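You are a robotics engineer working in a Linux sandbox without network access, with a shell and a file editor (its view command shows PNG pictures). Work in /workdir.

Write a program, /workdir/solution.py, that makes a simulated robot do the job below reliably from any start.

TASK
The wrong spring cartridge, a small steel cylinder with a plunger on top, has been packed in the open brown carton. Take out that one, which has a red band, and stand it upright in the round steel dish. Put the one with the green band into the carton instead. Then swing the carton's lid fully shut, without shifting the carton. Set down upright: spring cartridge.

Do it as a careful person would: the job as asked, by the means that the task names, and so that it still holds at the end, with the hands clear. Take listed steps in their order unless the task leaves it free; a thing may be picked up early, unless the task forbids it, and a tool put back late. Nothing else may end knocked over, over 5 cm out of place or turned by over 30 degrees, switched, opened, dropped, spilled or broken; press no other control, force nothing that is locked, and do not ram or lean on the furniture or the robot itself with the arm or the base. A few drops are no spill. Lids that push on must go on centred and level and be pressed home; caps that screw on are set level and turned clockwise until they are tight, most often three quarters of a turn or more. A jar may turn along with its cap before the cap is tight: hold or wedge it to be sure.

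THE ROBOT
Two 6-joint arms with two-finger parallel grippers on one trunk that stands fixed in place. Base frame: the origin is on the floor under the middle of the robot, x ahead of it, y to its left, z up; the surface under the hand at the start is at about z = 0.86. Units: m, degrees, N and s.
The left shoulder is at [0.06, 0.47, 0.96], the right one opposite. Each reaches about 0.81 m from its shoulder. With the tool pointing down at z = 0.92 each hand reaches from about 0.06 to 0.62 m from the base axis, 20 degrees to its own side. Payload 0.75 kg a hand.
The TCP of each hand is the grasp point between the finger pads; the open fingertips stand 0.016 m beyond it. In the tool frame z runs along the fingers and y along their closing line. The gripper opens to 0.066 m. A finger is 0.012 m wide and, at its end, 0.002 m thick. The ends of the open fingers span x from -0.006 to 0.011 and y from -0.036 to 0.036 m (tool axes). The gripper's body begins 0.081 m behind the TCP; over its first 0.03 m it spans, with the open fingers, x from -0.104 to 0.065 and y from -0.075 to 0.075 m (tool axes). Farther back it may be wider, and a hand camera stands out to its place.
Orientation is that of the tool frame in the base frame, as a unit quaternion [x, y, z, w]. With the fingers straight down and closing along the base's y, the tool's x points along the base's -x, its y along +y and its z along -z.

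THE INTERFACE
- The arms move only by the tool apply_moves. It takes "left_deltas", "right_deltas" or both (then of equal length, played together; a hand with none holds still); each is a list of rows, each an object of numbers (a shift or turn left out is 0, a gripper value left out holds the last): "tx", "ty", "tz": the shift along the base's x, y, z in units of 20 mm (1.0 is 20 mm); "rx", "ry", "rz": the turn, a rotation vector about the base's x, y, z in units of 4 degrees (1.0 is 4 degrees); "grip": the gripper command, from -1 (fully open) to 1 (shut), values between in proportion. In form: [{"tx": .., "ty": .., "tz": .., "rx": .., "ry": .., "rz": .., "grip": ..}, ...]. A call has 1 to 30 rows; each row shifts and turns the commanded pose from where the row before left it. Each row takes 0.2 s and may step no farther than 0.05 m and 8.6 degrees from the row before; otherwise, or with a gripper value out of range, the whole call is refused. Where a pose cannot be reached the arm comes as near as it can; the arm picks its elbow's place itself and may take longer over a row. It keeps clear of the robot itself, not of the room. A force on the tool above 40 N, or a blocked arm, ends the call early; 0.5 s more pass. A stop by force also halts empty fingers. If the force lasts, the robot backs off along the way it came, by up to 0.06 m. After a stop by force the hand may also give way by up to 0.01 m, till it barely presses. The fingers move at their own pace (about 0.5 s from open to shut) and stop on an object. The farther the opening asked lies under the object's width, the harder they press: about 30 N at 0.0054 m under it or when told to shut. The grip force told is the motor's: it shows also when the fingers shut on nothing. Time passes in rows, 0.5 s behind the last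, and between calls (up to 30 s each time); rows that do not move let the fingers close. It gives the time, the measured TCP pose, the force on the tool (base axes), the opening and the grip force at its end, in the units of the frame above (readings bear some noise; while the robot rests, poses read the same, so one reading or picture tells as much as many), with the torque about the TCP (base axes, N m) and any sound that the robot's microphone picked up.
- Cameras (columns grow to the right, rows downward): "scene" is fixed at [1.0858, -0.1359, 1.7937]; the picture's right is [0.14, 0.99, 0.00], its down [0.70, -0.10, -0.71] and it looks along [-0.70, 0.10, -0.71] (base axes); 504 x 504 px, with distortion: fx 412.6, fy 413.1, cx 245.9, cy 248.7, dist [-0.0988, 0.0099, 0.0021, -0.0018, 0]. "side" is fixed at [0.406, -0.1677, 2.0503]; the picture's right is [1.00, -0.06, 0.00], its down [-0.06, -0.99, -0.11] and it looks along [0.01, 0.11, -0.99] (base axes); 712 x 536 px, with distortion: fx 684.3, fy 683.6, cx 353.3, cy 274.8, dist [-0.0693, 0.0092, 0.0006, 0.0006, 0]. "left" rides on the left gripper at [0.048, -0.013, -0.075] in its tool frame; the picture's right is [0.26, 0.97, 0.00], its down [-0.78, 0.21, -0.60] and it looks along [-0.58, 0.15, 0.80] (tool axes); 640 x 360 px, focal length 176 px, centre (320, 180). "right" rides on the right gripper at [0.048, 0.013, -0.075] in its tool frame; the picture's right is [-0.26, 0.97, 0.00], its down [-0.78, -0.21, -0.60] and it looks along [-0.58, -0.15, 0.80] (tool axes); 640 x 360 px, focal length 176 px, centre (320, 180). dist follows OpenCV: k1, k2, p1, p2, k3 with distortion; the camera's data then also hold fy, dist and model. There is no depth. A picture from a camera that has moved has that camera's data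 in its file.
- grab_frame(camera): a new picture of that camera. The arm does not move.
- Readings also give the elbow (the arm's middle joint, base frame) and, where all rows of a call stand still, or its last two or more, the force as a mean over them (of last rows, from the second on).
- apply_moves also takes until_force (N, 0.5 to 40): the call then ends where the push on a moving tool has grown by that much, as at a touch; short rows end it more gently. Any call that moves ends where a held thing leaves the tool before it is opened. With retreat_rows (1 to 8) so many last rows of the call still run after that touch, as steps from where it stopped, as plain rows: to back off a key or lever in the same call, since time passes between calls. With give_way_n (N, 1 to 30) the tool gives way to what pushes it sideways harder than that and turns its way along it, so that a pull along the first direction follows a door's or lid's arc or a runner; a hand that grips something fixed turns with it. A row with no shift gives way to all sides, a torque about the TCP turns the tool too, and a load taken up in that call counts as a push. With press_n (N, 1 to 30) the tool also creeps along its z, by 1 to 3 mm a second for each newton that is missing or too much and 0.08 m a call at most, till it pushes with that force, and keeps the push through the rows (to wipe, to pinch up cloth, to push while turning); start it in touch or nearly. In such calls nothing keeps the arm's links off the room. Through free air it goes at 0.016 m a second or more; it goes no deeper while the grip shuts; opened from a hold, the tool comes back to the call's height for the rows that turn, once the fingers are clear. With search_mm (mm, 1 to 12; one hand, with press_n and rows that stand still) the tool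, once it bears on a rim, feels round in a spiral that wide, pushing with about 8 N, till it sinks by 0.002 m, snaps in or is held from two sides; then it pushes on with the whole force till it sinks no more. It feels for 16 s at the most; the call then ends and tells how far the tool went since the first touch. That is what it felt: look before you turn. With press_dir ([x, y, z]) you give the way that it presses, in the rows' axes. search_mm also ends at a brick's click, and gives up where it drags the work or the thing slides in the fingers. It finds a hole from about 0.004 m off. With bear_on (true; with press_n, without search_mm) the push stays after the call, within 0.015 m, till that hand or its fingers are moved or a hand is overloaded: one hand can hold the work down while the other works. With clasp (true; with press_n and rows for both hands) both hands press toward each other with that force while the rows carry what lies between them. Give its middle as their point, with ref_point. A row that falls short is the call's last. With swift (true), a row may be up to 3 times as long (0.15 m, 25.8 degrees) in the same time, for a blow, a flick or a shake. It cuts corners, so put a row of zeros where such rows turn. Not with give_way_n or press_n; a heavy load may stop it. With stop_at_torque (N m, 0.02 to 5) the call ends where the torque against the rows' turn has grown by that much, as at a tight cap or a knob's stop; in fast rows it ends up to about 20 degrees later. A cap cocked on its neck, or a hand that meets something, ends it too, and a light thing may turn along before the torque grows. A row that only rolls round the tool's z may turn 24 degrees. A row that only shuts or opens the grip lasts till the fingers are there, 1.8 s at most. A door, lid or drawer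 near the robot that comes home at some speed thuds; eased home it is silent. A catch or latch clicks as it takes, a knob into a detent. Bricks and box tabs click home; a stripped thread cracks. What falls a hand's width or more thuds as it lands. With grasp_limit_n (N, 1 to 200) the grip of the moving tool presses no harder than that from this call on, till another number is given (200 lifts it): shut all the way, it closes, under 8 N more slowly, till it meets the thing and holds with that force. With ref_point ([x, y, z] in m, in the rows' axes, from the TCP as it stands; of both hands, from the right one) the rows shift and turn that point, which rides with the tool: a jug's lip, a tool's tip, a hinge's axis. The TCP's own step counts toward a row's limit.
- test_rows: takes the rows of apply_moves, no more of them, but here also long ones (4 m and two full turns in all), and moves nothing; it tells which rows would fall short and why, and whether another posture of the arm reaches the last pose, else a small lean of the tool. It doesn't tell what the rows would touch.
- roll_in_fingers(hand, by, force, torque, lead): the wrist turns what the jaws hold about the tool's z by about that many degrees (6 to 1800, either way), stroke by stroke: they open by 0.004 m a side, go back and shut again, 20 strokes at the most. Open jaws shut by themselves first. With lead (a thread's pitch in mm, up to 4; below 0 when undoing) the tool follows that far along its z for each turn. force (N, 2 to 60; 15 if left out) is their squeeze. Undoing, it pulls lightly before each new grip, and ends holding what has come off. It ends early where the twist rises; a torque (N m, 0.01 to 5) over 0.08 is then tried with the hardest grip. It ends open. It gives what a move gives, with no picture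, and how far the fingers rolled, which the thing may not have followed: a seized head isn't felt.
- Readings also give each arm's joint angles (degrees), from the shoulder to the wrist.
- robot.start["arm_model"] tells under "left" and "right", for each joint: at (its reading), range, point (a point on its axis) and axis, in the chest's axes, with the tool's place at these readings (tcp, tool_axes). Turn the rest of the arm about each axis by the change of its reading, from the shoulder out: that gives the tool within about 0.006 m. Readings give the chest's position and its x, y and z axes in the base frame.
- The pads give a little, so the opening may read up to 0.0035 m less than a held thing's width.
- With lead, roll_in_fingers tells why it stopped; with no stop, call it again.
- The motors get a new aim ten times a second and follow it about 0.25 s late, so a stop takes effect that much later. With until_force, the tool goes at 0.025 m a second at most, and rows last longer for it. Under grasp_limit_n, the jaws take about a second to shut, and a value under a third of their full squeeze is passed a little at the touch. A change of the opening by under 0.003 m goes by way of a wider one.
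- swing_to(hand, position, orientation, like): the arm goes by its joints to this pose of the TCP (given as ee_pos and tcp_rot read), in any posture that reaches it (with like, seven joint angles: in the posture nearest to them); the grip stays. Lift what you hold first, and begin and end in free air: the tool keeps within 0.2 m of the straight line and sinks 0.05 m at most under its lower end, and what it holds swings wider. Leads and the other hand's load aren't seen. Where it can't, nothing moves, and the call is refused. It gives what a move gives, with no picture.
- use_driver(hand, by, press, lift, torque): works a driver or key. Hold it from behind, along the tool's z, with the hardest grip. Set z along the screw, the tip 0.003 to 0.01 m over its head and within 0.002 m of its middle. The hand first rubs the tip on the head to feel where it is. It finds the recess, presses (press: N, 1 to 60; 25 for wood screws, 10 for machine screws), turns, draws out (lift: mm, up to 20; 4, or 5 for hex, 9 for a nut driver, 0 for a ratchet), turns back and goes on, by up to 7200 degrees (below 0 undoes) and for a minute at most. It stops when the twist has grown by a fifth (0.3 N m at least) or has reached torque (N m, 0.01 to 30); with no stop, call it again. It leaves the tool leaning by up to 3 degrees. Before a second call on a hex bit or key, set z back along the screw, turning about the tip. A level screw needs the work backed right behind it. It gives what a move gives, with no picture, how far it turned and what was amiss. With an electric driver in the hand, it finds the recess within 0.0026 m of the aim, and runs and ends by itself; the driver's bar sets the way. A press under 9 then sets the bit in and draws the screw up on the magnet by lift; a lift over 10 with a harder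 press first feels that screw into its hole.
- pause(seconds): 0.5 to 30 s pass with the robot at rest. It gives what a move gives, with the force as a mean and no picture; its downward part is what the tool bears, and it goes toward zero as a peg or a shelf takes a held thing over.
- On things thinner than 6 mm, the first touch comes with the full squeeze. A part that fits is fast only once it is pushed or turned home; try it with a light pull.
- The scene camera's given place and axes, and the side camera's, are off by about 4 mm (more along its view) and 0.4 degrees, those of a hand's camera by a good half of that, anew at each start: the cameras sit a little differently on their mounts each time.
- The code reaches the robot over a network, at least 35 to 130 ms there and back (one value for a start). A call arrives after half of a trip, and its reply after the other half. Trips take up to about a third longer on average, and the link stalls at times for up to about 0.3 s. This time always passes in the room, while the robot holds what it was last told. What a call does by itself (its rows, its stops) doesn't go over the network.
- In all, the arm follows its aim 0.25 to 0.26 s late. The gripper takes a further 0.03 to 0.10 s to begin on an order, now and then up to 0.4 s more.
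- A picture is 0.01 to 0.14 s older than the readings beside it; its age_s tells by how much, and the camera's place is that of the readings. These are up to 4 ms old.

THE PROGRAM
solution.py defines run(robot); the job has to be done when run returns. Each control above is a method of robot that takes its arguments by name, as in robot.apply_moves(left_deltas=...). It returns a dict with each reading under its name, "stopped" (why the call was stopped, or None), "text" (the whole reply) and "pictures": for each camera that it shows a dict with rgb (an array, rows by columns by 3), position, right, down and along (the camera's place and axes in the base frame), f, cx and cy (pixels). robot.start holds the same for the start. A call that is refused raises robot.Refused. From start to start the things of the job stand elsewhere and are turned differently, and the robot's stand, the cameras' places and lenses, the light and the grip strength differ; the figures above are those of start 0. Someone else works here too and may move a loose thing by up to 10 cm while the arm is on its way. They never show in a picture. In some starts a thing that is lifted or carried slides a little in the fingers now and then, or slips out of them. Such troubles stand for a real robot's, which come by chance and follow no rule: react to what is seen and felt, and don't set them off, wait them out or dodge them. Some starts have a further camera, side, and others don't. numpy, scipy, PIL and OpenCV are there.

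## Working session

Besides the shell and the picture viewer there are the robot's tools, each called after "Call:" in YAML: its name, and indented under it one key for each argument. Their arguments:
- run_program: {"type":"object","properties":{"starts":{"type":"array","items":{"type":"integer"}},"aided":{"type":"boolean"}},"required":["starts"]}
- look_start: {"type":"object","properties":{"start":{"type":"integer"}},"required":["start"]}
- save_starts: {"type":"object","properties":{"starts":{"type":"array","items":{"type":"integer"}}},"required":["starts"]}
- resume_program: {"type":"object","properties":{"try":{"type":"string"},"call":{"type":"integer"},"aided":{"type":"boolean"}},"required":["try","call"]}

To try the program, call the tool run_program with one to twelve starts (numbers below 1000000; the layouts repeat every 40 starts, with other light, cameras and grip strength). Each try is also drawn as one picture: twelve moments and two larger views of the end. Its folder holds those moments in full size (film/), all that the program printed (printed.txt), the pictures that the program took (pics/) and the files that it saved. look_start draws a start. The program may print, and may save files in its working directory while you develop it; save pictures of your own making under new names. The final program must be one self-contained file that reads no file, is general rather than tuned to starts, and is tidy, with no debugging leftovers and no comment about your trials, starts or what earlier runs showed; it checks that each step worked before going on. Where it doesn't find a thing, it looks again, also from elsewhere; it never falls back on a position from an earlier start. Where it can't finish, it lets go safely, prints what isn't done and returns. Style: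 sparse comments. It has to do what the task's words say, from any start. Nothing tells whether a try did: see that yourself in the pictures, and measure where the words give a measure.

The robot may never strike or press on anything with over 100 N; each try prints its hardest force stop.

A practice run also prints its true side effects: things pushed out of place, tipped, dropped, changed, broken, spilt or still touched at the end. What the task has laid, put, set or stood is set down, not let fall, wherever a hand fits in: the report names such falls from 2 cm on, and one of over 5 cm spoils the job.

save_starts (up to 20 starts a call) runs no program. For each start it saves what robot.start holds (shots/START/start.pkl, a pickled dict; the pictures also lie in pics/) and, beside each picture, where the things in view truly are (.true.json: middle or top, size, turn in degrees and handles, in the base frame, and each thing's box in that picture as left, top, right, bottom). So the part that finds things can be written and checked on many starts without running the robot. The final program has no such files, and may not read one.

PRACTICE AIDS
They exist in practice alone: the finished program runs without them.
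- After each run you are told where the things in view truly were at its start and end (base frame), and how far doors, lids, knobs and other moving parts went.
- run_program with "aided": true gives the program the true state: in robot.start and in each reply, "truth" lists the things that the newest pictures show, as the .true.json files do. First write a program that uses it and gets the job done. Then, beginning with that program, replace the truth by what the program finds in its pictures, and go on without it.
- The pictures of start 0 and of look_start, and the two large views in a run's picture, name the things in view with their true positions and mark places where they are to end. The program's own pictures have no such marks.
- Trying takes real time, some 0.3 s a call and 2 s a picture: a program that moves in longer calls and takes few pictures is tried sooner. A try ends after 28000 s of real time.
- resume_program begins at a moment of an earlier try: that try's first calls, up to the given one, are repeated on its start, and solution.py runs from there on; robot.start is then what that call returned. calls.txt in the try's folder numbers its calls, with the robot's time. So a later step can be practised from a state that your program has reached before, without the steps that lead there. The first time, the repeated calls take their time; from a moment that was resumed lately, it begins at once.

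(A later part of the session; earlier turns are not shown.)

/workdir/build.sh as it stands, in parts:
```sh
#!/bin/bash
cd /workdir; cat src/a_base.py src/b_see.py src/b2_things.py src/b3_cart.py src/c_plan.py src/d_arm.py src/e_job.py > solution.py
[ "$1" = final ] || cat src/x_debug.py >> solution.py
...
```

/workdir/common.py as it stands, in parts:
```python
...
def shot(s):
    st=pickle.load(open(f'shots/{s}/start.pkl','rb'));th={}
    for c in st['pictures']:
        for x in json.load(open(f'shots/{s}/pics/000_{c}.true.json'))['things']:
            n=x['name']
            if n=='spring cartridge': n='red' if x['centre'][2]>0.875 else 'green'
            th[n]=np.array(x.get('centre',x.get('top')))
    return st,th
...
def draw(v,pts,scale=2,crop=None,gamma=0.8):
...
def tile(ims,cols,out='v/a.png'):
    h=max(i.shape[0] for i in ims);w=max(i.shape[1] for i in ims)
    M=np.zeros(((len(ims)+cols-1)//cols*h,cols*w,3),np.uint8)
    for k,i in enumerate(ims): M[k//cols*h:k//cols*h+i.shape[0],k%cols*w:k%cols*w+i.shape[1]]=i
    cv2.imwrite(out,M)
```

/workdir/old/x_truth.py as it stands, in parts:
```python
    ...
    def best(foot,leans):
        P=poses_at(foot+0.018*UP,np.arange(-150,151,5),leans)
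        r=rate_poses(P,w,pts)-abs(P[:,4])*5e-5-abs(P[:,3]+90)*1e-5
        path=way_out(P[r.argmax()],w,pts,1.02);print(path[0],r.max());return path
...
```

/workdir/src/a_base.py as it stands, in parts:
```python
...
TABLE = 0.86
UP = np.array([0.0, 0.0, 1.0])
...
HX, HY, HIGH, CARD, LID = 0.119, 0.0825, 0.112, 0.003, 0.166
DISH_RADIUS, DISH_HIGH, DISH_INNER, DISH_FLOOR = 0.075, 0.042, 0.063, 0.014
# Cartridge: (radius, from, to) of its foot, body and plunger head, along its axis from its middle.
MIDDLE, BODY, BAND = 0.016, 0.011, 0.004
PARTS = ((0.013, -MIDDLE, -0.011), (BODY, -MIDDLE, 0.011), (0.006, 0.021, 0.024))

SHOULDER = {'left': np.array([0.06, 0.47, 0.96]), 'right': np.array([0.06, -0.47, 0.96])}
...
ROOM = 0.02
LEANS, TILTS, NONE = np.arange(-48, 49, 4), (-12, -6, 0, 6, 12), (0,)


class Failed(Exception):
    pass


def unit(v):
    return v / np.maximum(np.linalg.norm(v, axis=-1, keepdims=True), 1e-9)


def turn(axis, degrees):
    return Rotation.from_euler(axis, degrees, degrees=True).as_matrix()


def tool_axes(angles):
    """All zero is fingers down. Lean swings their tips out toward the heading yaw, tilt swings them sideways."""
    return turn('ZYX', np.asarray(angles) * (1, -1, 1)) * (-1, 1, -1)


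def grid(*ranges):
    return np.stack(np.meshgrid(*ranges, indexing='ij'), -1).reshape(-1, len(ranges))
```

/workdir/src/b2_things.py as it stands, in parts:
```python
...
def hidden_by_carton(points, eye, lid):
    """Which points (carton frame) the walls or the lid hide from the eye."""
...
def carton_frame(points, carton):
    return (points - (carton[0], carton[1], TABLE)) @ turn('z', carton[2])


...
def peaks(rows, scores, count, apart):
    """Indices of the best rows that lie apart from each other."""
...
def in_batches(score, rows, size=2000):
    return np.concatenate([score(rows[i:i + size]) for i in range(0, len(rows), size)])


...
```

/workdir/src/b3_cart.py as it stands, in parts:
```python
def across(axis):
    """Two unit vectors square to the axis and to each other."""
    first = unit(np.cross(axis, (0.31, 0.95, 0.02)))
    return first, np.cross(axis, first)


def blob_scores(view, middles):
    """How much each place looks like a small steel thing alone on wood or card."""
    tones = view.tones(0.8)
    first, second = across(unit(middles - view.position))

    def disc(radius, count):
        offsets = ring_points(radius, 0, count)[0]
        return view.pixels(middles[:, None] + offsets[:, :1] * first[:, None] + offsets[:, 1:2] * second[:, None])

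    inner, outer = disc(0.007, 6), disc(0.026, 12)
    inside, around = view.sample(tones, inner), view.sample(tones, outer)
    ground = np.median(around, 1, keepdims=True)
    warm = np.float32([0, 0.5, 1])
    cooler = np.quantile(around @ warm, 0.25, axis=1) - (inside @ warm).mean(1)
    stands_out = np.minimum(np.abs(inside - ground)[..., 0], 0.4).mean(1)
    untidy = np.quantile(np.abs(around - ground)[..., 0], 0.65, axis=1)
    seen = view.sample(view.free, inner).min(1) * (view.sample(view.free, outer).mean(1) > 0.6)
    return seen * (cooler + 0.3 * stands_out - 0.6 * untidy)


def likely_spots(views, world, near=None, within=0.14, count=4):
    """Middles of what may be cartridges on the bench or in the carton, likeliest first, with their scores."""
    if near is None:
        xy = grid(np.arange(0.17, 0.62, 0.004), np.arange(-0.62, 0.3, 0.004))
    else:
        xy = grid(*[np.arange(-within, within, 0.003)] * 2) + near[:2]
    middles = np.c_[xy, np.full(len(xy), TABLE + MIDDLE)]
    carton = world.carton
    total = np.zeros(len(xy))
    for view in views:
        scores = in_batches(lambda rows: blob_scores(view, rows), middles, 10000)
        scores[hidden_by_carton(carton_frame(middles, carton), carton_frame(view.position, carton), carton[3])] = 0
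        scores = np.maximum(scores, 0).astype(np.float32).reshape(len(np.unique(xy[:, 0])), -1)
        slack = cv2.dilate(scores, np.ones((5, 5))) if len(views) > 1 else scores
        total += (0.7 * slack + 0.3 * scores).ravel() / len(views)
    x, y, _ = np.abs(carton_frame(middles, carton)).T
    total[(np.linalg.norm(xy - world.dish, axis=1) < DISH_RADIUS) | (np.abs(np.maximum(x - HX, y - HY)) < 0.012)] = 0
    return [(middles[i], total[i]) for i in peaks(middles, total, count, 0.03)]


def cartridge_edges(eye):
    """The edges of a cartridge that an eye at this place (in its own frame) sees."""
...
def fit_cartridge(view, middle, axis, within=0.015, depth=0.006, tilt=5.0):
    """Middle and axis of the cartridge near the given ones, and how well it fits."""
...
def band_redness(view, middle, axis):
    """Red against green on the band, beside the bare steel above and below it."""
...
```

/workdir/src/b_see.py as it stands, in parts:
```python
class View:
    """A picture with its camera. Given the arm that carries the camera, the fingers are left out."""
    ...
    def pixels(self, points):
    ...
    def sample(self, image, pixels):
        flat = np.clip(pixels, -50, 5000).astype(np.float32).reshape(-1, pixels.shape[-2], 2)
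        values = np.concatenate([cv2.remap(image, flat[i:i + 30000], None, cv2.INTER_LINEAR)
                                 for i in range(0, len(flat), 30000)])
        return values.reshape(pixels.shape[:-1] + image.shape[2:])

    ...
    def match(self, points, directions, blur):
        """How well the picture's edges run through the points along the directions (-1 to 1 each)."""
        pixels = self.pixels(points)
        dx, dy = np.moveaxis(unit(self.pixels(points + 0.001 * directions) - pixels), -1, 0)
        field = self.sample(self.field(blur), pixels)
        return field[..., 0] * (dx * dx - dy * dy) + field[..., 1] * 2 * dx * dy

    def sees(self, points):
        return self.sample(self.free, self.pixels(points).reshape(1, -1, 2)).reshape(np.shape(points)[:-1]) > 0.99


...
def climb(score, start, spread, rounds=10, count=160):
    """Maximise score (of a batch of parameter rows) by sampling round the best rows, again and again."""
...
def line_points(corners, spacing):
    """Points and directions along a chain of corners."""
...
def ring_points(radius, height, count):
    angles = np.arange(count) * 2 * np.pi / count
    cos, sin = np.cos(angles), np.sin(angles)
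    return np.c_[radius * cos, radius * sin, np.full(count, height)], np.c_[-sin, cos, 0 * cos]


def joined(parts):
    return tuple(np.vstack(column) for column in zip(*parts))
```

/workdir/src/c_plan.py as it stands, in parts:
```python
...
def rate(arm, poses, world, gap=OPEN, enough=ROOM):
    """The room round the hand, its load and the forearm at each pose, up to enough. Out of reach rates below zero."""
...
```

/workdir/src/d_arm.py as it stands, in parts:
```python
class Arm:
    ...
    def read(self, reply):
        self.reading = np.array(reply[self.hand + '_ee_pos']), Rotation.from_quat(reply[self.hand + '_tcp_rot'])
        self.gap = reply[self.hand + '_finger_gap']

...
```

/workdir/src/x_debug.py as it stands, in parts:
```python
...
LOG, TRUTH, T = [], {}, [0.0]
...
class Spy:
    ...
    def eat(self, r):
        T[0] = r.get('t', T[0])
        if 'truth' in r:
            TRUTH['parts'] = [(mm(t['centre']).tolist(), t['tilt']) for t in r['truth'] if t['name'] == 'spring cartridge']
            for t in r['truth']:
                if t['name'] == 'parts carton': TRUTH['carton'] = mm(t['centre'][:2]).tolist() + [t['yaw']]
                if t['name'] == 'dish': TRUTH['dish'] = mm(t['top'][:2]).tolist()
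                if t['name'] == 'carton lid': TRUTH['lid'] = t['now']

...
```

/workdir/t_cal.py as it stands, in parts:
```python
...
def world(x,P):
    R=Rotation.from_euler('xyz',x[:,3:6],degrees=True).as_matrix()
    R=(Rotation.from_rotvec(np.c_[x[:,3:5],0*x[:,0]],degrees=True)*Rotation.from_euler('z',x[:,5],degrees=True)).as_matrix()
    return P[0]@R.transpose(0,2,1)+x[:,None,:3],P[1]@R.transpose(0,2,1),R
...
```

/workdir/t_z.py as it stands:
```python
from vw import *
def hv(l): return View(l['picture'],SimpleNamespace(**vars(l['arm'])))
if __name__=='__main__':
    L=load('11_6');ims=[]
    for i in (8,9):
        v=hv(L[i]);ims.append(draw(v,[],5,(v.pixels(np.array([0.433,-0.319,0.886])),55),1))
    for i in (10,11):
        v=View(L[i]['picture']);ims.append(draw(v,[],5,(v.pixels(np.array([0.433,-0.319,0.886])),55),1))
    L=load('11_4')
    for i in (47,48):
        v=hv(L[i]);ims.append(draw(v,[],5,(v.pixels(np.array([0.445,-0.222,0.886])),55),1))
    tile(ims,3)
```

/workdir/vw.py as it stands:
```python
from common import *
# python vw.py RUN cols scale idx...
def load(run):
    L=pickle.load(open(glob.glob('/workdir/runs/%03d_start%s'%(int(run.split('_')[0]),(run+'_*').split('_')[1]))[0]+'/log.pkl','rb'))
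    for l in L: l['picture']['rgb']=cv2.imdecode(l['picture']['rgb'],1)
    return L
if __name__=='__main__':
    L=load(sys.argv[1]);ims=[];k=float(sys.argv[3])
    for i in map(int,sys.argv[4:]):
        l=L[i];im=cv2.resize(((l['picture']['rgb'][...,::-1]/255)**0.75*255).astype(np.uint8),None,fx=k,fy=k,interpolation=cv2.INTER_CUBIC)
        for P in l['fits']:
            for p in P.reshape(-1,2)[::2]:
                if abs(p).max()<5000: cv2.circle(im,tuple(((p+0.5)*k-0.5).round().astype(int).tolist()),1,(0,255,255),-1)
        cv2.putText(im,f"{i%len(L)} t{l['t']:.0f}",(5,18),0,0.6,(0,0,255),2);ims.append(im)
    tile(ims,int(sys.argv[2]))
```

View /workdir/v/a.png

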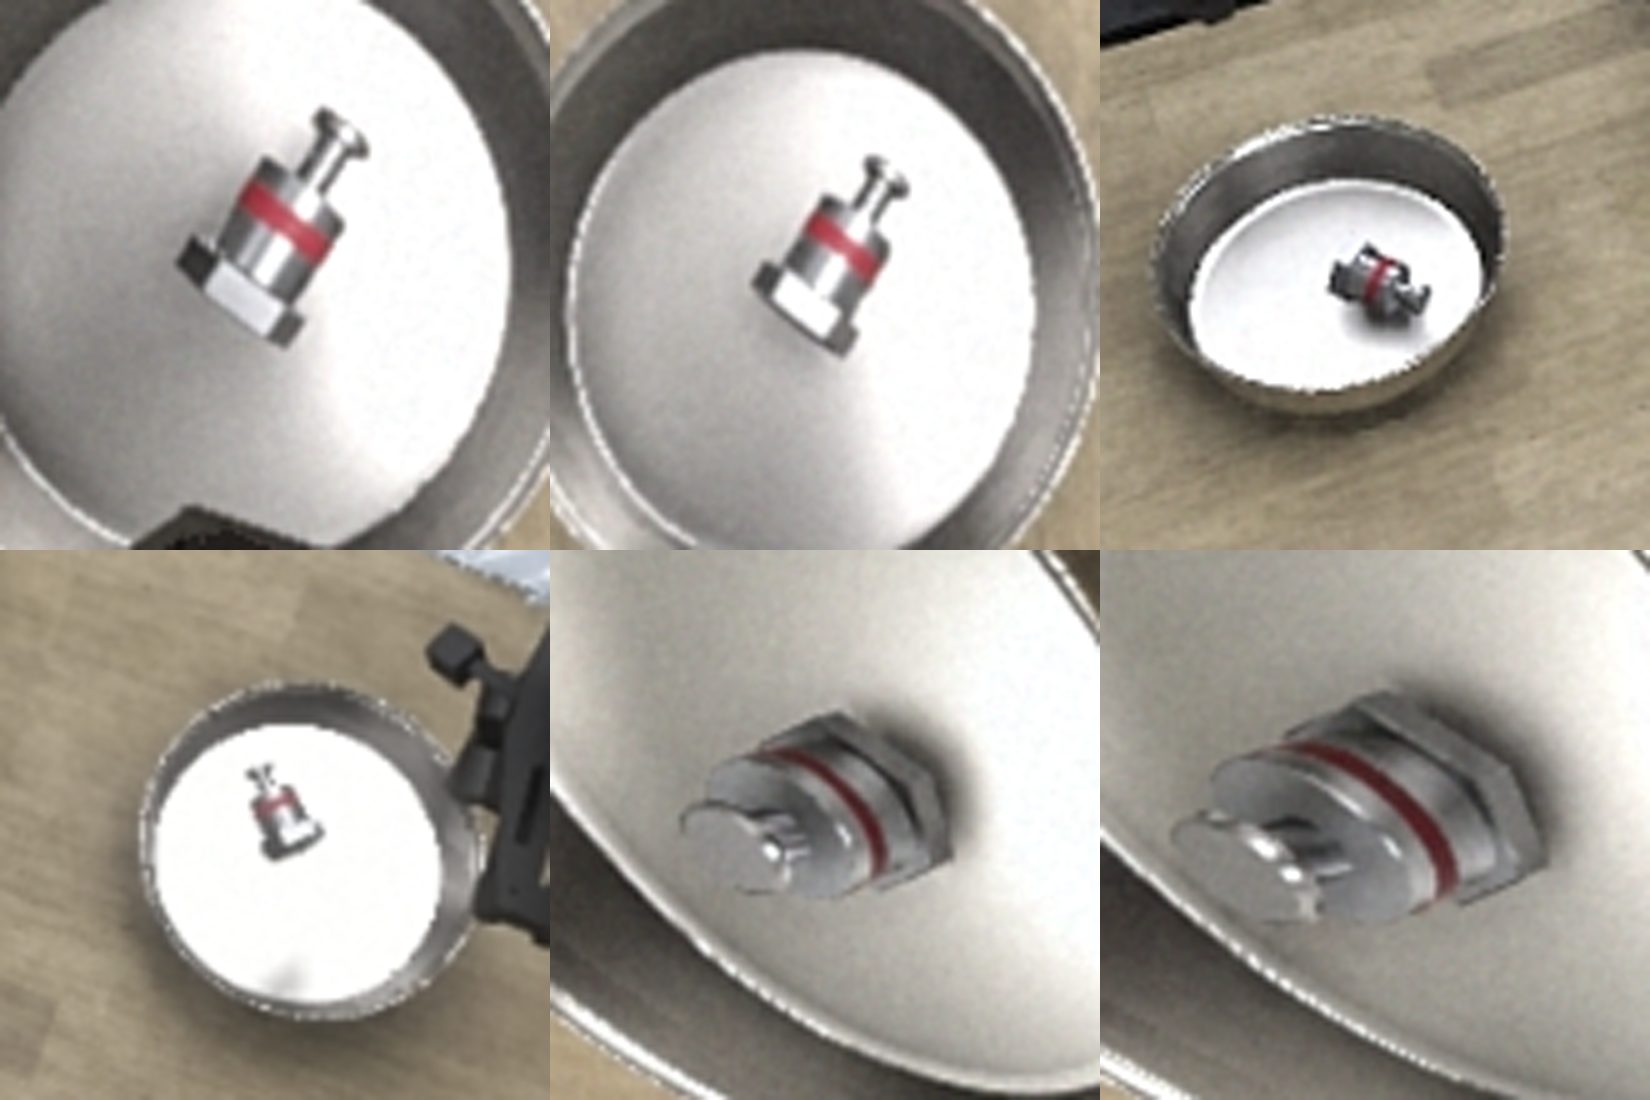

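```bash
cd /workdir && cat > t_z2.py <<'E'
from t_z import *
L=load('11_6');ims=[]
for i in (8,9):
    v=hv(L[i]);best=[]
    for h in range(0,360,30):
        ax=np.array([np.cos(np.radians(h)),np.sin(np.radians(h)),-0.08])
        best.append(fit_cartridge(v,np.array([0.433,-0.319,0.886]),unit(ax),0.015,0.006,10))
    print([round(b[2],2) for b in best]);m,a,f=max(best,key=lambda b:b[2]);print(m*1000,a,f,band_redness(v,m,a))
    B=np.c_[(*across(a),a)]
    P=cartridge_edges((v.position-m)@B)[0]@B.T+m
    side=unit(np.cross(a,v.position-m))
    ims.append(draw(v,[P,m+np.arange(-20,31,5)[:,None]*a/1000+0.018*side],12,(v.pixels(m+0.004*a),32),1))
tile(ims,2)
E
time python t_z2.py; grep -A12 '"spring cartridge"' shots/0/pics/000_side.true.json | head -40 | tr -d '\n ' 
```

```text
[0.19, 0.23, 0.14, 0.19, 0.29, 0.18, 0.21, 0.28, 0.22, 0.13, 0.25, 0.22]
[ 428.88 -313.64  887.37] [-0.51  0.86 -0.02] 0.2905108464705281 -0.016493041068315506
[0.15, 0.36, 0.35, 0.15, 0.25, 0.32, 0.18, 0.26, 0.23, 0.19, 0.32, 0.26]
[ 436.08 -316.58  880.91] [ 0.67  0.63 -0.4 ] 0.3581080832288159 0.6352747678756714
{"time_s":0.0,"things":[{"name":"springcartridge","centre":[0.5,-0.099,0.876],"size":[0.026,0.03,0.027],"yaw":-90.0,"tilt":0,"foot_top_z":[0.863,0.89],"box":[398,309,415,324]},{"name":"dish","top":[0.494,-0.302,0.874],"size":[0.094,0.094],"yaw":-1.0},{"name":"springcartridge","centre":[0.364,-0.324,0.873],"size":[0.026,0.03,0.027],"yaw":-138.0,"tilt":0,"foot_top_z":[0.86,0.887],"box":[327,444,344,462]},{"name":"partscarton","centre":[0.5,-0.1,0.916],"size":[0.242,0.166,0.112],"yaw":0.0,"tilt":0,"foot_top_z":[0.86,0.972],"box":[332,257,492,371]},{"name":"cartonlid","centre":[0.5,0.011,1.054],"handles":[[0.5,0.04,1.13]],"moves":"turns","axis":[-1.0,0.0,0.0],"pivot":[0.379,-0.017,0.974],"now":110.1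,"shut_open":[0.0,175.0],"box":[325,198,501,266]},{"name":"cartridgeplunger","centre":[0.364,-0.324,0.892],"handles":[[0.364,-0.324,0.9]],"moves":"slides","axis":[0.0,0.0,-1.0],"now":-0.0,"shut_open":[0.0,0.009],"box":[331,452,340,460]},{"name":"steelpartsdish","centre":[0.494,-0.302,0.881],"size":[0.15,0.146,0.042],"yaw":-1.0,"tilt":0,"foot_top_z":[0.86,0.902],"box":[368,392,459,484]},{"name":"tarekey","centre":[0.57,0.396,0.888],"handles":[[0.569,0.396,0.888]],"moves":"slides","axis":[1.0,0.0,0.0],"now":-0.0,"shut_open":[0.0,0.002]},{"name":"samplekey","centre":[0.57,0.37,0.888],"handles":[[0.569,0.37,0.888]],"moves":"slides","axis":[1.0,0.0,0.0],"now":-0.0,"shut_open":[0.0,0.002]},{"name":"testerpowerswitch","centre":[0.578,0.57,0.895],"handles":[[0.573,0.57,0.895]],"moves":"turns","axis":[1.0,0.0,0.0],"pivot":[0.585,0.57,0.895],"now":-35.0,"shut_open":[-35.0,35.0]},{"name":"gaugezerokey","centre":[0.629,0.235,0.985],"handles":[[0.628,0.235,0.985]],"moves":"slides","axis":[1.0,0.0,0.0],"now":-0.0,"shut_open":[0.0,0.002],"box":[474,96,477,109]},{"name":"gaugespindle","centre":[0.639,0.235,0.998],"moves":"slides","axis":[0.0,0.0,1.0],"now":-0.0,"shut_open":[0.0,0.03],"box":[472,84,495,123]}]}
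real	0m4.536s
user	0m4.278s
sys	0m0.114s
```

View /workdir/v/a.png

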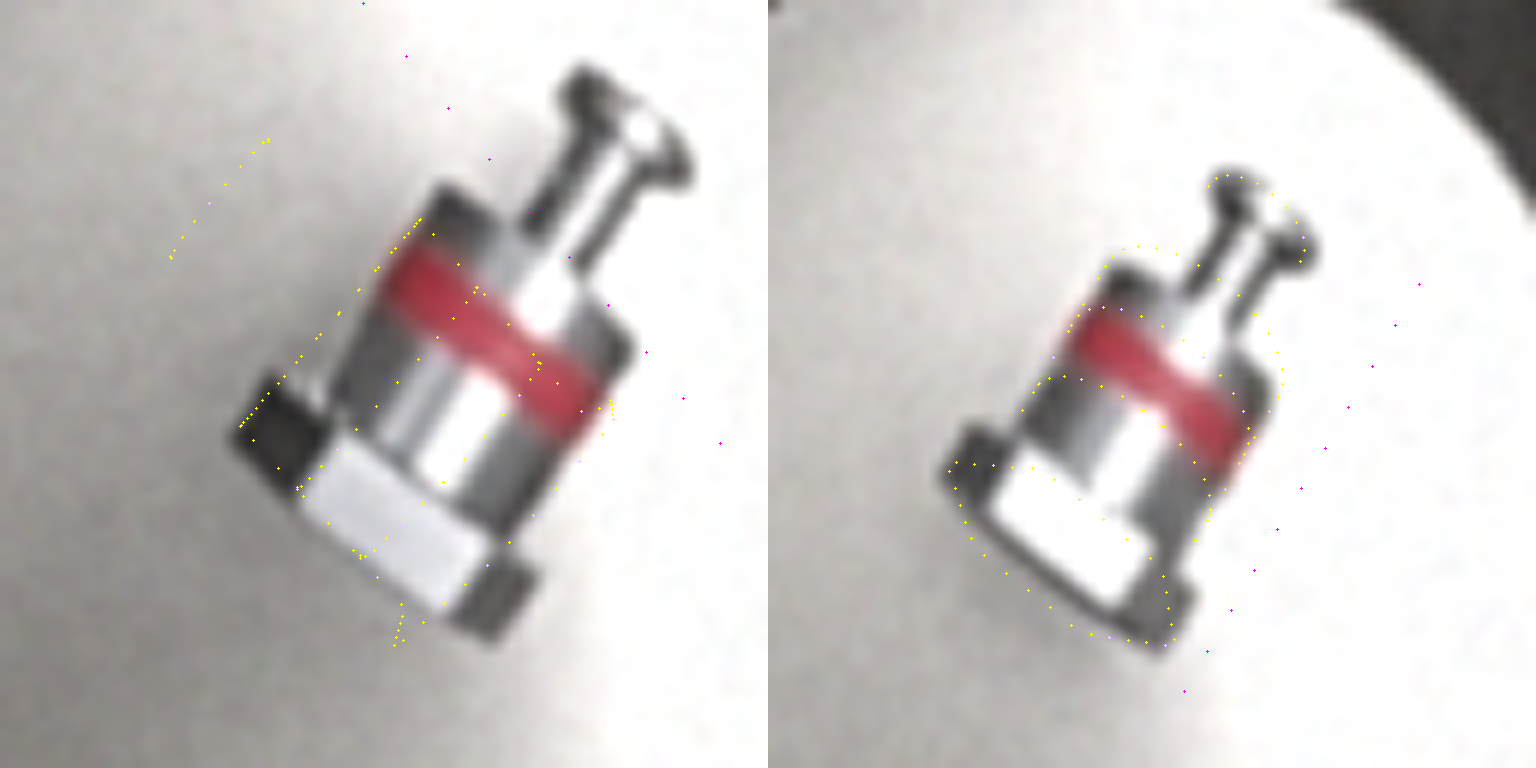

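```bash
cd /workdir && cp -r src old/src_v11 && cat > t_m.py <<'E'
from t_z import *
import common
G=fit_cartridge.__globals__
old=cartridge_edges
def make(foot_top=-0.009,b0=0.0005,b1=0.006,head=0.0063,stem=0.0032,body=0.011,h0=0.0215):
    PARTS=((0.013,-MIDDLE,foot_top),(body,foot_top,0.011),(stem,0.011,h0),(head,h0,0.024))
    def edges(eye):
        corners=ring_points(0.015,0,6)[0]
        parts=[ring_points(head,0.024,18)]+[ring_points(body,z,28) for z in (0.011,b0,b1)]
        parts+=[line_points(np.vstack([corners,corners[:1]])+z*UP,0.003) for z in (-MIDDLE,foot_top)]
        parts+=[line_points([c-MIDDLE*UP,c+foot_top*UP],0.003) for c in corners]
        side=unit(np.cross(UP,eye))
        parts+=[line_points([s*r*side+lo*UP,s*r*side+hi*UP],0.002) for r,lo,hi in PARTS[1:3] for s in(-1,1)]
        points,directions=joined(parts)
        toward=unit(eye-points)
        rays=points[:,None]+np.arange(0.002,0.05,0.001)[:,None]*toward[:,None]
        radius,height=np.hypot(rays[...,0],rays[...,1]),rays[...,2]
        hidden=np.any([(radius<r-3e-4)&(height>low)&(height<high) for r,low,high in PARTS],(0,2))
        keep=~hidden&(abs((toward*directions).sum(1))<0.8)
        return points[keep],directions[keep]
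    return edges
cases=[]
L=load('11_6')
for i in (8,9): cases.append(('lie',hv(L[i]),np.array([0.433,-0.319,0.886]),unit(np.array([0.72,0.69,-0.08]))))
for i in (3,4,5,6,12,13,14,15,16): cases.append((f'6.{i}',hv(L[i]),np.array(L[i]['truth']['parts'][i>8][0])/1000+0.003*UP,UP))
L=load('11_4')
for i in (47,48): cases.append((f'4.{i}',hv(L[i]),np.array([0.445,-0.222,0.890]),UP))
if __name__=='__main__':
  print([c[0] for c in cases])
  for name,k in [('old',None),('new',{}),('ft-10',dict(foot_top=-0.010)),('ft-8',dict(foot_top=-0.008)),('b0-1',dict(b0=-0.0005)),('b0+1',dict(b0=0.0015)),('b1-1',dict(b1=0.005)),('b1+1',dict(b1=0.007)),('head7',dict(head=0.007)),('head5.5',dict(head=0.0055)),('stem4',dict(stem=0.004)),('body10.5',dict(body=0.0105)),('body11.5',dict(body=0.0115))]:
    G['cartridge_edges']=old if k is None else make(**k)
    f=np.array([fit_cartridge(v,m,a,0.02)[2] for _,v,m,a in cases]);print(name,f,f.mean().round(3),flush=True)
E
OMP_NUM_THREADS=1 python t_m.py
```

```text
['lie', 'lie', '6.3', '6.4', '6.5', '6.6', '6.12', '6.13', '6.14', '6.15', '6.16', '4.47', '4.48']
old [0.23 0.32 0.62 0.58 0.63 0.63 0.54 0.46 0.54 0.61 0.57 0.42 0.39] 0.503
new [0.59 0.59 0.65 0.6  0.61 0.6  0.54 0.49 0.54 0.59 0.61 0.45 0.43] 0.56
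ft-10 [0.58 0.58 0.65 0.6  0.61 0.58 0.54 0.49 0.54 0.59 0.6  0.45 0.42] 0.557
ft-8 [0.57 0.57 0.64 0.6  0.61 0.6  0.54 0.48 0.54 0.59 0.59 0.46 0.43] 0.556
b0-1 [0.57 0.57 0.64 0.6  0.62 0.59 0.54 0.49 0.54 0.59 0.6  0.46 0.43] 0.558
b0+1 [0.6  0.59 0.65 0.6  0.61 0.59 0.54 0.49 0.54 0.58 0.61 0.45 0.42] 0.56
b1-1 [0.59 0.59 0.64 0.6  0.6  0.6  0.54 0.48 0.54 0.59 0.59 0.46 0.44] 0.559
b1+1 [0.58 0.58 0.64 0.6  0.61 0.59 0.55 0.49 0.53 0.59 0.6  0.47 0.41] 0.558
head7 [0.59 0.59 0.65 0.61 0.59 0.6  0.54 0.49 0.52 0.59 0.6  0.45 0.45] 0.559
head5.5 [0.59 0.59 0.64 0.58 0.61 0.58 0.55 0.48 0.54 0.58 0.57 0.47 0.44] 0.556
stem4 [0.61 0.6  0.65 0.6  0.61 0.6  0.54 0.49 0.54 0.59 0.61 0.46 0.43] 0.564
body10.5 [0.6  0.58 0.65 0.6  0.6  0.58 0.53 0.5  0.5  0.58 0.6  0.47 0.43] 0.555
body11.5 [0.58 0.58 0.63 0.6  0.61 0.59 0.55 0.49 0.55 0.58 0.57 0.45 0.44] 0.554
```

```bash
cd /workdir && grep -h "route" runs/011_*/trace.txt | cut -c1-100 | awk '{print $NF}' | sort -n | uniq -c; grep -h "route" runs/011_*/trace.txt | awk '$NF<12' | cut -c1-100; grep -h " way" runs/011_start4/trace.txt | cut -c1-160; cat t_plan.py; grep -v "^ *$" runs/010_start2/printed.txt | tail -5
```

```text
      1 -3
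      1 -2
      1 19
     63 20
  93.6    route right [419 146 991][ 57  48 -12] 44 -3
 105.9    route right [ 290 -499 1196][102  -8   0] 36 -2
  10.8    way [443   3 891][-90 -13   0] [ 443  -21 1026][-90 -22   4] [16 20 20 20 20 20 20 20 20 20]
  15.2    way [442   1 891][-90 -13   0] [ 442  -32 1026][-90 -19   2] [16 20 20 20 20 20 20 20 20 20]
  39.0    way [ 443 -226  900][-90 -14   0] [ 443 -226 1035][-90 -14   0] [20 20 20 20 20 20 20 20 20 20]
  42.6    way [ 444 -223  901][-90 -12   0] [ 444 -223 1036][-90 -12   0] [20 20 20 20 20 20 20 20 20 20]
  68.2    way [ 297 -130  888][-88 -16   0] [ 297 -130 1023][-88 -16   0] [20 20 20 20 20 20 20 20 20 20]
  71.6    way [ 294 -125  888][-103  -16    0] [ 294 -125 1023][-103  -16    0] [20 20 20 20 20 20 20 20 20 20]
 135.6    way [ 294 -125  888][-78 -12   0] [ 294 -125 1023][-78 -12   0] [20 20 20 20 20 20 20 20 20 20]
 137.2    way [ 293 -124  888][-78 -13   0] [ 293 -124 1023][-78 -13   0] [20 20 20 20 20 20 20 20 20 20]
 159.1    way [446  -2 889][-90 -11   0] [ 446  -35 1024][-90 -17   2] [16 20 20 20 20 20 20 20 20 20]
 164.3    way [445   3 892][-90 -13   0] [ 445  -33 1027][-90 -16   6] [16 20 20 20 20 20 20 20 20 20]
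exec(open('src/a_base.py').read()+open('src/c_plan.py').read())
import time
np.set_printoptions(precision=3,suppress=True,linewidth=150)
pts=hand_points(0.05);print(len(pts))
for c in[(0.45,-0.05),(0.5,-0.05),(0.45,0),(0.5,0),(0.45,0.05)]:
    w={'carton':(*c,0,110),'dish':None}
    t=time.time()
    P=poses_at(np.array([c[0],c[1]+0.001,0.863+0.018]),np.arange(-150,151,5),np.arange(-40,41,2))
    r=rate_poses(P,w,pts)-abs(P[:,4])*5e-5
    p=P[r.argmax()];path=way_out(p,w,pts,1.03)
    print(c,round(time.time()-t,2),p,path[-1],rate_poses(path,w,pts)*1000)
```

```bash
cd /workdir && cat > t_feas.py <<'E'
from common import *
arm=SimpleNamespace(hand='right',shift=np.zeros(3),twist=np.eye(3),load=None)
w=SimpleNamespace(carton=np.array([9,9,0,110.]),dish=np.array([9,9.]))
yaws=np.arange(-180,180,15)
print('   ',' '.join('%4d'%y for y in yaws))
for r in (0.3,0.4,0.5,0.6):
  print('r',r)
  for lean in (-56,-48,-40,-32,32,40,48,56):
    a=grid(yaws,[lean],[0]);P=np.c_[np.array([0.06+r,-0.47,0.874])-tool_axes(a)@np.array([0.002,0,0.009]),a]
    print('%3d'%lean,' '.join('%4d'%(x*1000) if x>0 else '   .' for x in rate(arm,P,w)))
E
python t_feas.py
```

```text
    -180 -165 -150 -135 -120 -105  -90  -75  -60  -45  -30  -15    0   15   30   45   60   75   90  105  120  135  150  165
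r 0.3
-56    .    .    .    .    .    .    .    .    .    .    .    .    .    .    .    .    .    .    .    .    .    .    .    .
-48    .    .    .   14   14   14   14   14   14   14   14   14   14   14   14   14   14   14   14   14   14   14    .    .
-40    .    .   13   14   14   14   14   14   14   14   14   14   14   14   14   14   14   14   14   14   14   14   13    .
-32    .   14   14   14   14   14   14   14   14   14   14   14   14   14   14   14   14   14   14   14   14   14   14   14
 32    .    .   13   14   14   14   14   14   14   14   14   14    .   14   14   14   14   14   14   14   14   14   13    .
 40    .    .   13   14   14   14   14   14   14   14   14    .    .    .   14   14   14   14   14   14   14   14   13    .
 48    .    .   13   14   14   14   14   14   14   14    .    .    .    .    .   14   14   14   14   14   14   14   13    .
 56    .    .    .   14   15   15   15   15   15    .    .    .    .    .    .    .   15   15   15   15   15   14    .    .
r 0.4
-56    .    .    .    .    .    .    .    .    .    .    .    .    .    .    .    .    .    .    .    .    .    .    .    .
-48    .    .    .   13   14   14   14   14   14   14   14   13    .   13   14   14   14   14   14   14   14   13    .    .
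-40    .    .   14   14   14   14   14   14   14   14   14   14   14   14   14   14   14   14   14   14   14   14   14    .
-32    .   14   14   14   14   14   14   14   14   14   14   14   14   14   14   14   14   14   14   14   14   14   14   14
 32    .    .   14   14   14   14   14   14   14   14   14   14    .   14   14   14   14   14   14   14   14   14   14    .
 40    .    .   13   14   14   14   14   14   14   14   14    .    .    .   14   14   14   14   14   14   14   14   13    .
 48    .    .    .   14   14   14   14   14   14   14    .    .    .    .    .   14   14   14   14   14   14   14    .    .
 56    .    .    .    .   15   15   15   15   15    .    .    .    .    .    .    .   15   15   15   15   15    .    .    .
r 0.5
-56    .    .    .    .    .    .    .    .    .    .    .    .    .    .    .    .    .    .    .    .    .    .    .    .
-48    .    .    .   14   14   14   14   14    .    .    .    .    .    .    .    .    .   14   14   14   14   14    .    .
-40    .   13   14   14   14   14   14   14   14    .    .    .    .    .    .    .   14   14   14   14   14   14   14   13
-32    .   14   14   14   14   14   14   14   14   13    .    .    .    .    .   13   14   14   14   14   14   14   14   14
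 32    .    .    .   14   14   14   14   14   14   14   14   14   14   14   14   14   14   14   14   14   14   14    .    .
 40    .    .    .    .   14   14   14   14   14   14   14   13    .   13   14   14   14   14   14   14   14    .    .    .
 48    .    .    .    .    .   14   14   14   14   14    .    .    .    .    .   14   14   14   14   14    .    .    .    .
 56    .    .    .    .    .   15   15   15   15    .    .    .    .    .    .    .   15   15   15   15    .    .    .    .
r 0.6
-56    .    .    .    .    .    .    .    .    .    .    .    .    .    .    .    .    .    .    .    .    .    .    .    .
-48    .   13   14   14   14   14    .    .    .    .    .    .    .    .    .    .    .    .    .   14   14   14   14   13
-40    .   14   14   14   14   14    .    .    .    .    .    .    .    .    .    .    .    .    .   14   14   14   14   14
-32    .   14   14   14   14   14    .    .    .    .    .    .    .    .    .    .    .    .    .   14   14   14   14   14
 32    .    .    .    .    .    .    .   14   14   14   14   14   14   14   14   14   14   14    .    .    .    .    .    .
 40    .    .    .    .    .    .    .   14   14   14   14   14   13   14   14   14   14   14    .    .    .    .    .    .
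 48    .    .    .    .    .    .    .   14   14   14   14   13    .   13   14   14   14   14    .    .    .    .    .    .
 56    .    .    .    .    .    .    .   15   15   15    .    .    .    .    .   15   15   15    .    .    .    .    .    .
```

```bash
cd /workdir && python - <<'E'
import re
def sub(f,a,b,n=1):
    s=open(f).read();assert a in s,(f,a);open(f,'w').write(s.replace(a,b) if n==0 else s.replace(a,b,n))
f='src/a_base.py'
sub(f,'''# Cartridge: (radius, from, to) of its foot, body and plunger head, along its axis from its middle.
MIDDLE, BODY, BAND = 0.016, 0.011, 0.004
PARTS = ((0.013, -MIDDLE, -0.011), (BODY, -MIDDLE, 0.011), (0.006, 0.021, 0.024))
''','''# Cartridge: the height of its middle, standing and lying; from there, its band, and (radius, from, to) of its
# hexagonal foot, its body, and the plunger's stem and head.
STANDING, LYING, BODY, BAND = 0.016, 0.012, 0.011, (0.001, 0.006)
SHAPE = ((0.013, -STANDING, -0.009), (BODY, -0.009, 0.011), (0.0036, 0.011, 0.0215), (0.0065, 0.0215, 0.024))
RESTING = [UP] + [np.array([0.996 * np.cos(a), 0.996 * np.sin(a), -0.09]) for a in np.radians(range(0, 360, 15))]
''')
sub(f,'''LEANS, TILTS, NONE = np.arange(-48, 49, 4), (-12, -6, 0, 6, 12), (0,)


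class Failed(Exception):
    pass
''','''LEANS, TILTS = np.arange(-48, 49, 4), (-12, -6, 0, 6, 12)


class Setback(Exception):
    """A step went wrong and is worth another try."""


class Failed(Exception):
    """The job can't be finished."""
''')
f='src/b3_cart.py'
s=open(f).read()
a=s.index('def likely_spots');
s=s[:a]+'''def hidden_from(view, points, carton):
    return hidden_by_carton(carton_frame(points, carton), carton_frame(view.position, carton), carton[3])


def bench_grid(world, step):
    """Points over the stretch of bench before and beside the carton."""
    return grid(np.arange(0.17, 0.62, step), np.arange(-0.62, world.carton[1] + 0.15, step), [TABLE])


def as_map(points, values):
    return values.reshape(len(np.unique(points[:, 0])), -1)


def likely_spots(views, world, near=None):
    """Middles of what may be cartridges on the bench or in the carton, likeliest first."""
    if near is None:
        middles = bench_grid(world, 0.004) + STANDING * UP
    else:
        middles = grid(*[centre + np.arange(-0.14, 0.14, 0.003) for centre in near[:2]], [TABLE + STANDING])
    total = np.zeros(len(middles))
    for view in views:
        scores = in_batches(lambda rows: blob_scores(view, rows), middles, 10000)
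        scores = as_map(middles, np.float32(np.maximum(scores, 0) * ~hidden_from(view, middles, world.carton)))
        slack = cv2.dilate(scores, np.ones((5, 5))) if len(views) > 1 else scores
        total += (0.7 * slack + 0.3 * scores).ravel() / len(views)
    x, y, _ = np.abs(carton_frame(middles, world.carton)).T
    total[np.abs(np.maximum(x - HX, y - HY)) < 0.008] = 0
    total[np.linalg.norm(middles[:, :2] - world.dish, axis=1) < DISH_RADIUS] = 0
    return [middles[i] for i in peaks(middles, total, 3, 0.03) if total[i] > 0.06]


def bare_spots(views, world):
    """Places on the bench with nothing but wood round them, the barest first."""
    points = bench_grid(world, 0.005)
    from_dish = np.linalg.norm(points[:, :2] - world.dish, axis=1) - DISH_RADIUS
    bare = np.zeros(len(points), bool)
    for view in views:
        tones = view.sample(view.tones(), view.pixels(points[:, None]))[:, 0]
        seen = ~hidden_from(view, points, world.carton) & (from_dish > 0)
        wood = np.median(tones[seen & (from_dish < 0.06)], 0)
        bare |= seen & (np.abs(tones - wood) < (0.4, 0.07, 0.11)).all(1)
    bare &= (np.abs(carton_frame(points, world.carton))[:, :2] > (HX, HY)).any(1)
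    room = 0.005 * cv2.distanceTransform(np.pad(as_map(points, np.uint8(bare)), 1), cv2.DIST_L2, 5)[1:-1, 1:-1].ravel()
    return [points[i] for i in peaks(points, room, 16, 0.045) if room[i] > min(0.04, 0.8 * room.max())]


def cartridge_edges(eye):
    """The edges of a cartridge that an eye at this place (in its own frame) sees."""
    (foot, bottom, foot_top), (_, _, top), _, (head, _, head_top) = SHAPE
    corners = ring_points(foot / np.cos(np.pi / 6), 0, 6)[0]
    side = unit(np.cross(UP, eye))
    points, directions = joined(
        [ring_points(head, head_top, 18)] + [ring_points(BODY, z, 28) for z in (top, *BAND)]
        + [line_points(np.vstack([corners, corners[:1]]) + z * UP, 0.003) for z in (bottom, foot_top)]
        + [line_points([corner + bottom * UP, corner + foot_top * UP], 0.003) for corner in corners]
        + [line_points([s * r * side + z * UP for z in ends], 0.002) for r, *ends in SHAPE[1:3] for s in (-1, 1)])
    toward = unit(eye - points)
    rays = points[:, None] + np.arange(0.002, 0.05, 0.001)[:, None] * toward[:, None]
    radius, height = np.hypot(rays[..., 0], rays[..., 1]), rays[..., 2]
    hidden = np.any([(radius < r - 3e-4) & (height > low) & (height < high) for r, low, high in SHAPE], (0, 2))
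    keep = ~hidden & (np.abs((toward * directions).sum(1)) < 0.8)
    return points[keep], directions[keep]


def fit_cartridge(view, middle, axes, within, depth=0.006):
    """Middle and axis of the cartridge near this place, its axis near one of those given, and how well it fits."""
    sight = unit(middle - view.position)
    shifts = np.array([*across(sight), sight])

    def pose(base, rows):
        leaning = Rotation.from_rotvec(rows[:, 3:5] @ base.T[:2], degrees=True).as_matrix()
        return middle + rows[:, :3] @ shifts, leaning @ base @ turn('z', rows[:, 5:]).reshape(-1, 3, 3)

    def scorer(base, guess, blur):
        (centre,), (frame,) = pose(base, guess[None])
        points, directions = cartridge_edges((view.position - centre) @ frame)
        count = max(view.sees(points @ frame.T + centre).sum(), 0.7 * len(points))

        def score(rows):
            centres, frames = pose(base, rows)
            frames = frames.transpose(0, 2, 1)
            matched = view.match(points @ frames + centres[:, None], directions @ frames, blur).sum(1)
            return matched / count - 0.004 * ((rows[:, 2:5] / (depth, 5, 5)) ** 2).sum(1)
        return score

    pixel = np.linalg.norm(middle - view.position) / view.focal[0]
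    steps = np.arange(-within, within + 1e-6, 1.3 * pixel)
    rows = grid(steps, steps, [0], [0], [0], [0])
    starts = []
    for axis in axes:
        base = np.c_[(*across(axis), axis)]
        scores = in_batches(scorer(base, np.zeros(6), 1.0), rows)
        starts += [(scores[i], base, rows[i]) for i in peaks(rows, scores, 3, 0.004)]
    fits = []
    for (_, base, row), spin in itertools.product(starts[:1] + sorted(starts[1:], key=first)[-3:], (-15, 15)):
        row = row + (0, 0, 0, 0, 0, spin)
        row, fit = climb(scorer(base, row, 0.8), row, (pixel, pixel, depth * 0.7, 3.5, 3.5, 10), 7, 96)
        fits.append((fit, base, row))
    _, base, row = max(fits, key=first)
    row, fit = climb(scorer(base, row, 0), row, (pixel / 2, pixel / 2, 0.002, 2, 2, 4), 10, 128)
    (centre,), (frame,) = pose(base, row[None])
    return centre, frame[:, 2], fit


def band_redness(view, middle, axis):
    """Red against green on the band, beside the bare steel above and below it."""
    toward = view.position - middle
    facing = unit(toward - (toward @ axis) * axis)
    arc = np.radians(np.arange(-50, 51, 10))[:, None]
    ring = middle + BODY * (np.cos(arc) * facing + np.sin(arc) * np.cross(axis, facing))
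    tone = view.tones(0.4)[..., 1].copy()
    below, band, above = (view.sample(tone, view.pixels(ring + h * axis)) for h in (-0.007, np.mean(BAND), 0.012))
    return float(np.median(band - (below + above) / 2))


'''
s=s.replace('''    first = unit(np.cross(axis, (0.31, 0.95, 0.02)))
    return first, np.cross(axis, first)''','''    side = unit(np.cross(axis, (0.31, 0.95, 0.02)))
    return side, np.cross(axis, side)''').replace('first, second = across(','one, other = across(').replace('* first[:, None]','* one[:, None]').replace('* second[:, None]','* other[:, None]')
open(f,'w').write(s)
sub('src/a_base.py','''def unit(v):''','''def first(entry):
    return entry[0]


def unit(v):''')
E
cat > t_bare.py <<'E'
from common import *
ims=[]
for s in map(int,sys.argv[1:]):
    st,th=shot(s)
    V=[View(st['pictures'][c]) for c in('scene','side')]
    w=SimpleNamespace(carton=np.r_[th['parts carton'][:2],0,110],dish=th['dish'][:2])
    A=bare_spots(V[:1],w);B=bare_spots(V,w)
    im=draw(V[1],[],1)
    for P,c,r in((A,(0,0,255),5),(B,(255,0,0),3)):
        for p in P: cv2.circle(im,tuple(V[1].pixels(p).round().astype(int).tolist()),r,c,-1)
    cv2.putText(im,str(s),(200,160),0,0.8,(0,255,255),2);ims.append(im[130:,190:560]);print(s,len(A),len(B),end='; ')
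tile(ims,4)
E
python t_bare.py 0 1 2 3 5 7 8 9 12 13 20 22
```

```text
0 16 16; 1 16 16; 2 16 16; 3 16 16; 5 16 16; 7 16 16; 8 16 16; 9 16 16; 12 16 16; 13 12 16; 20 16 16; 22 16 16; 
```

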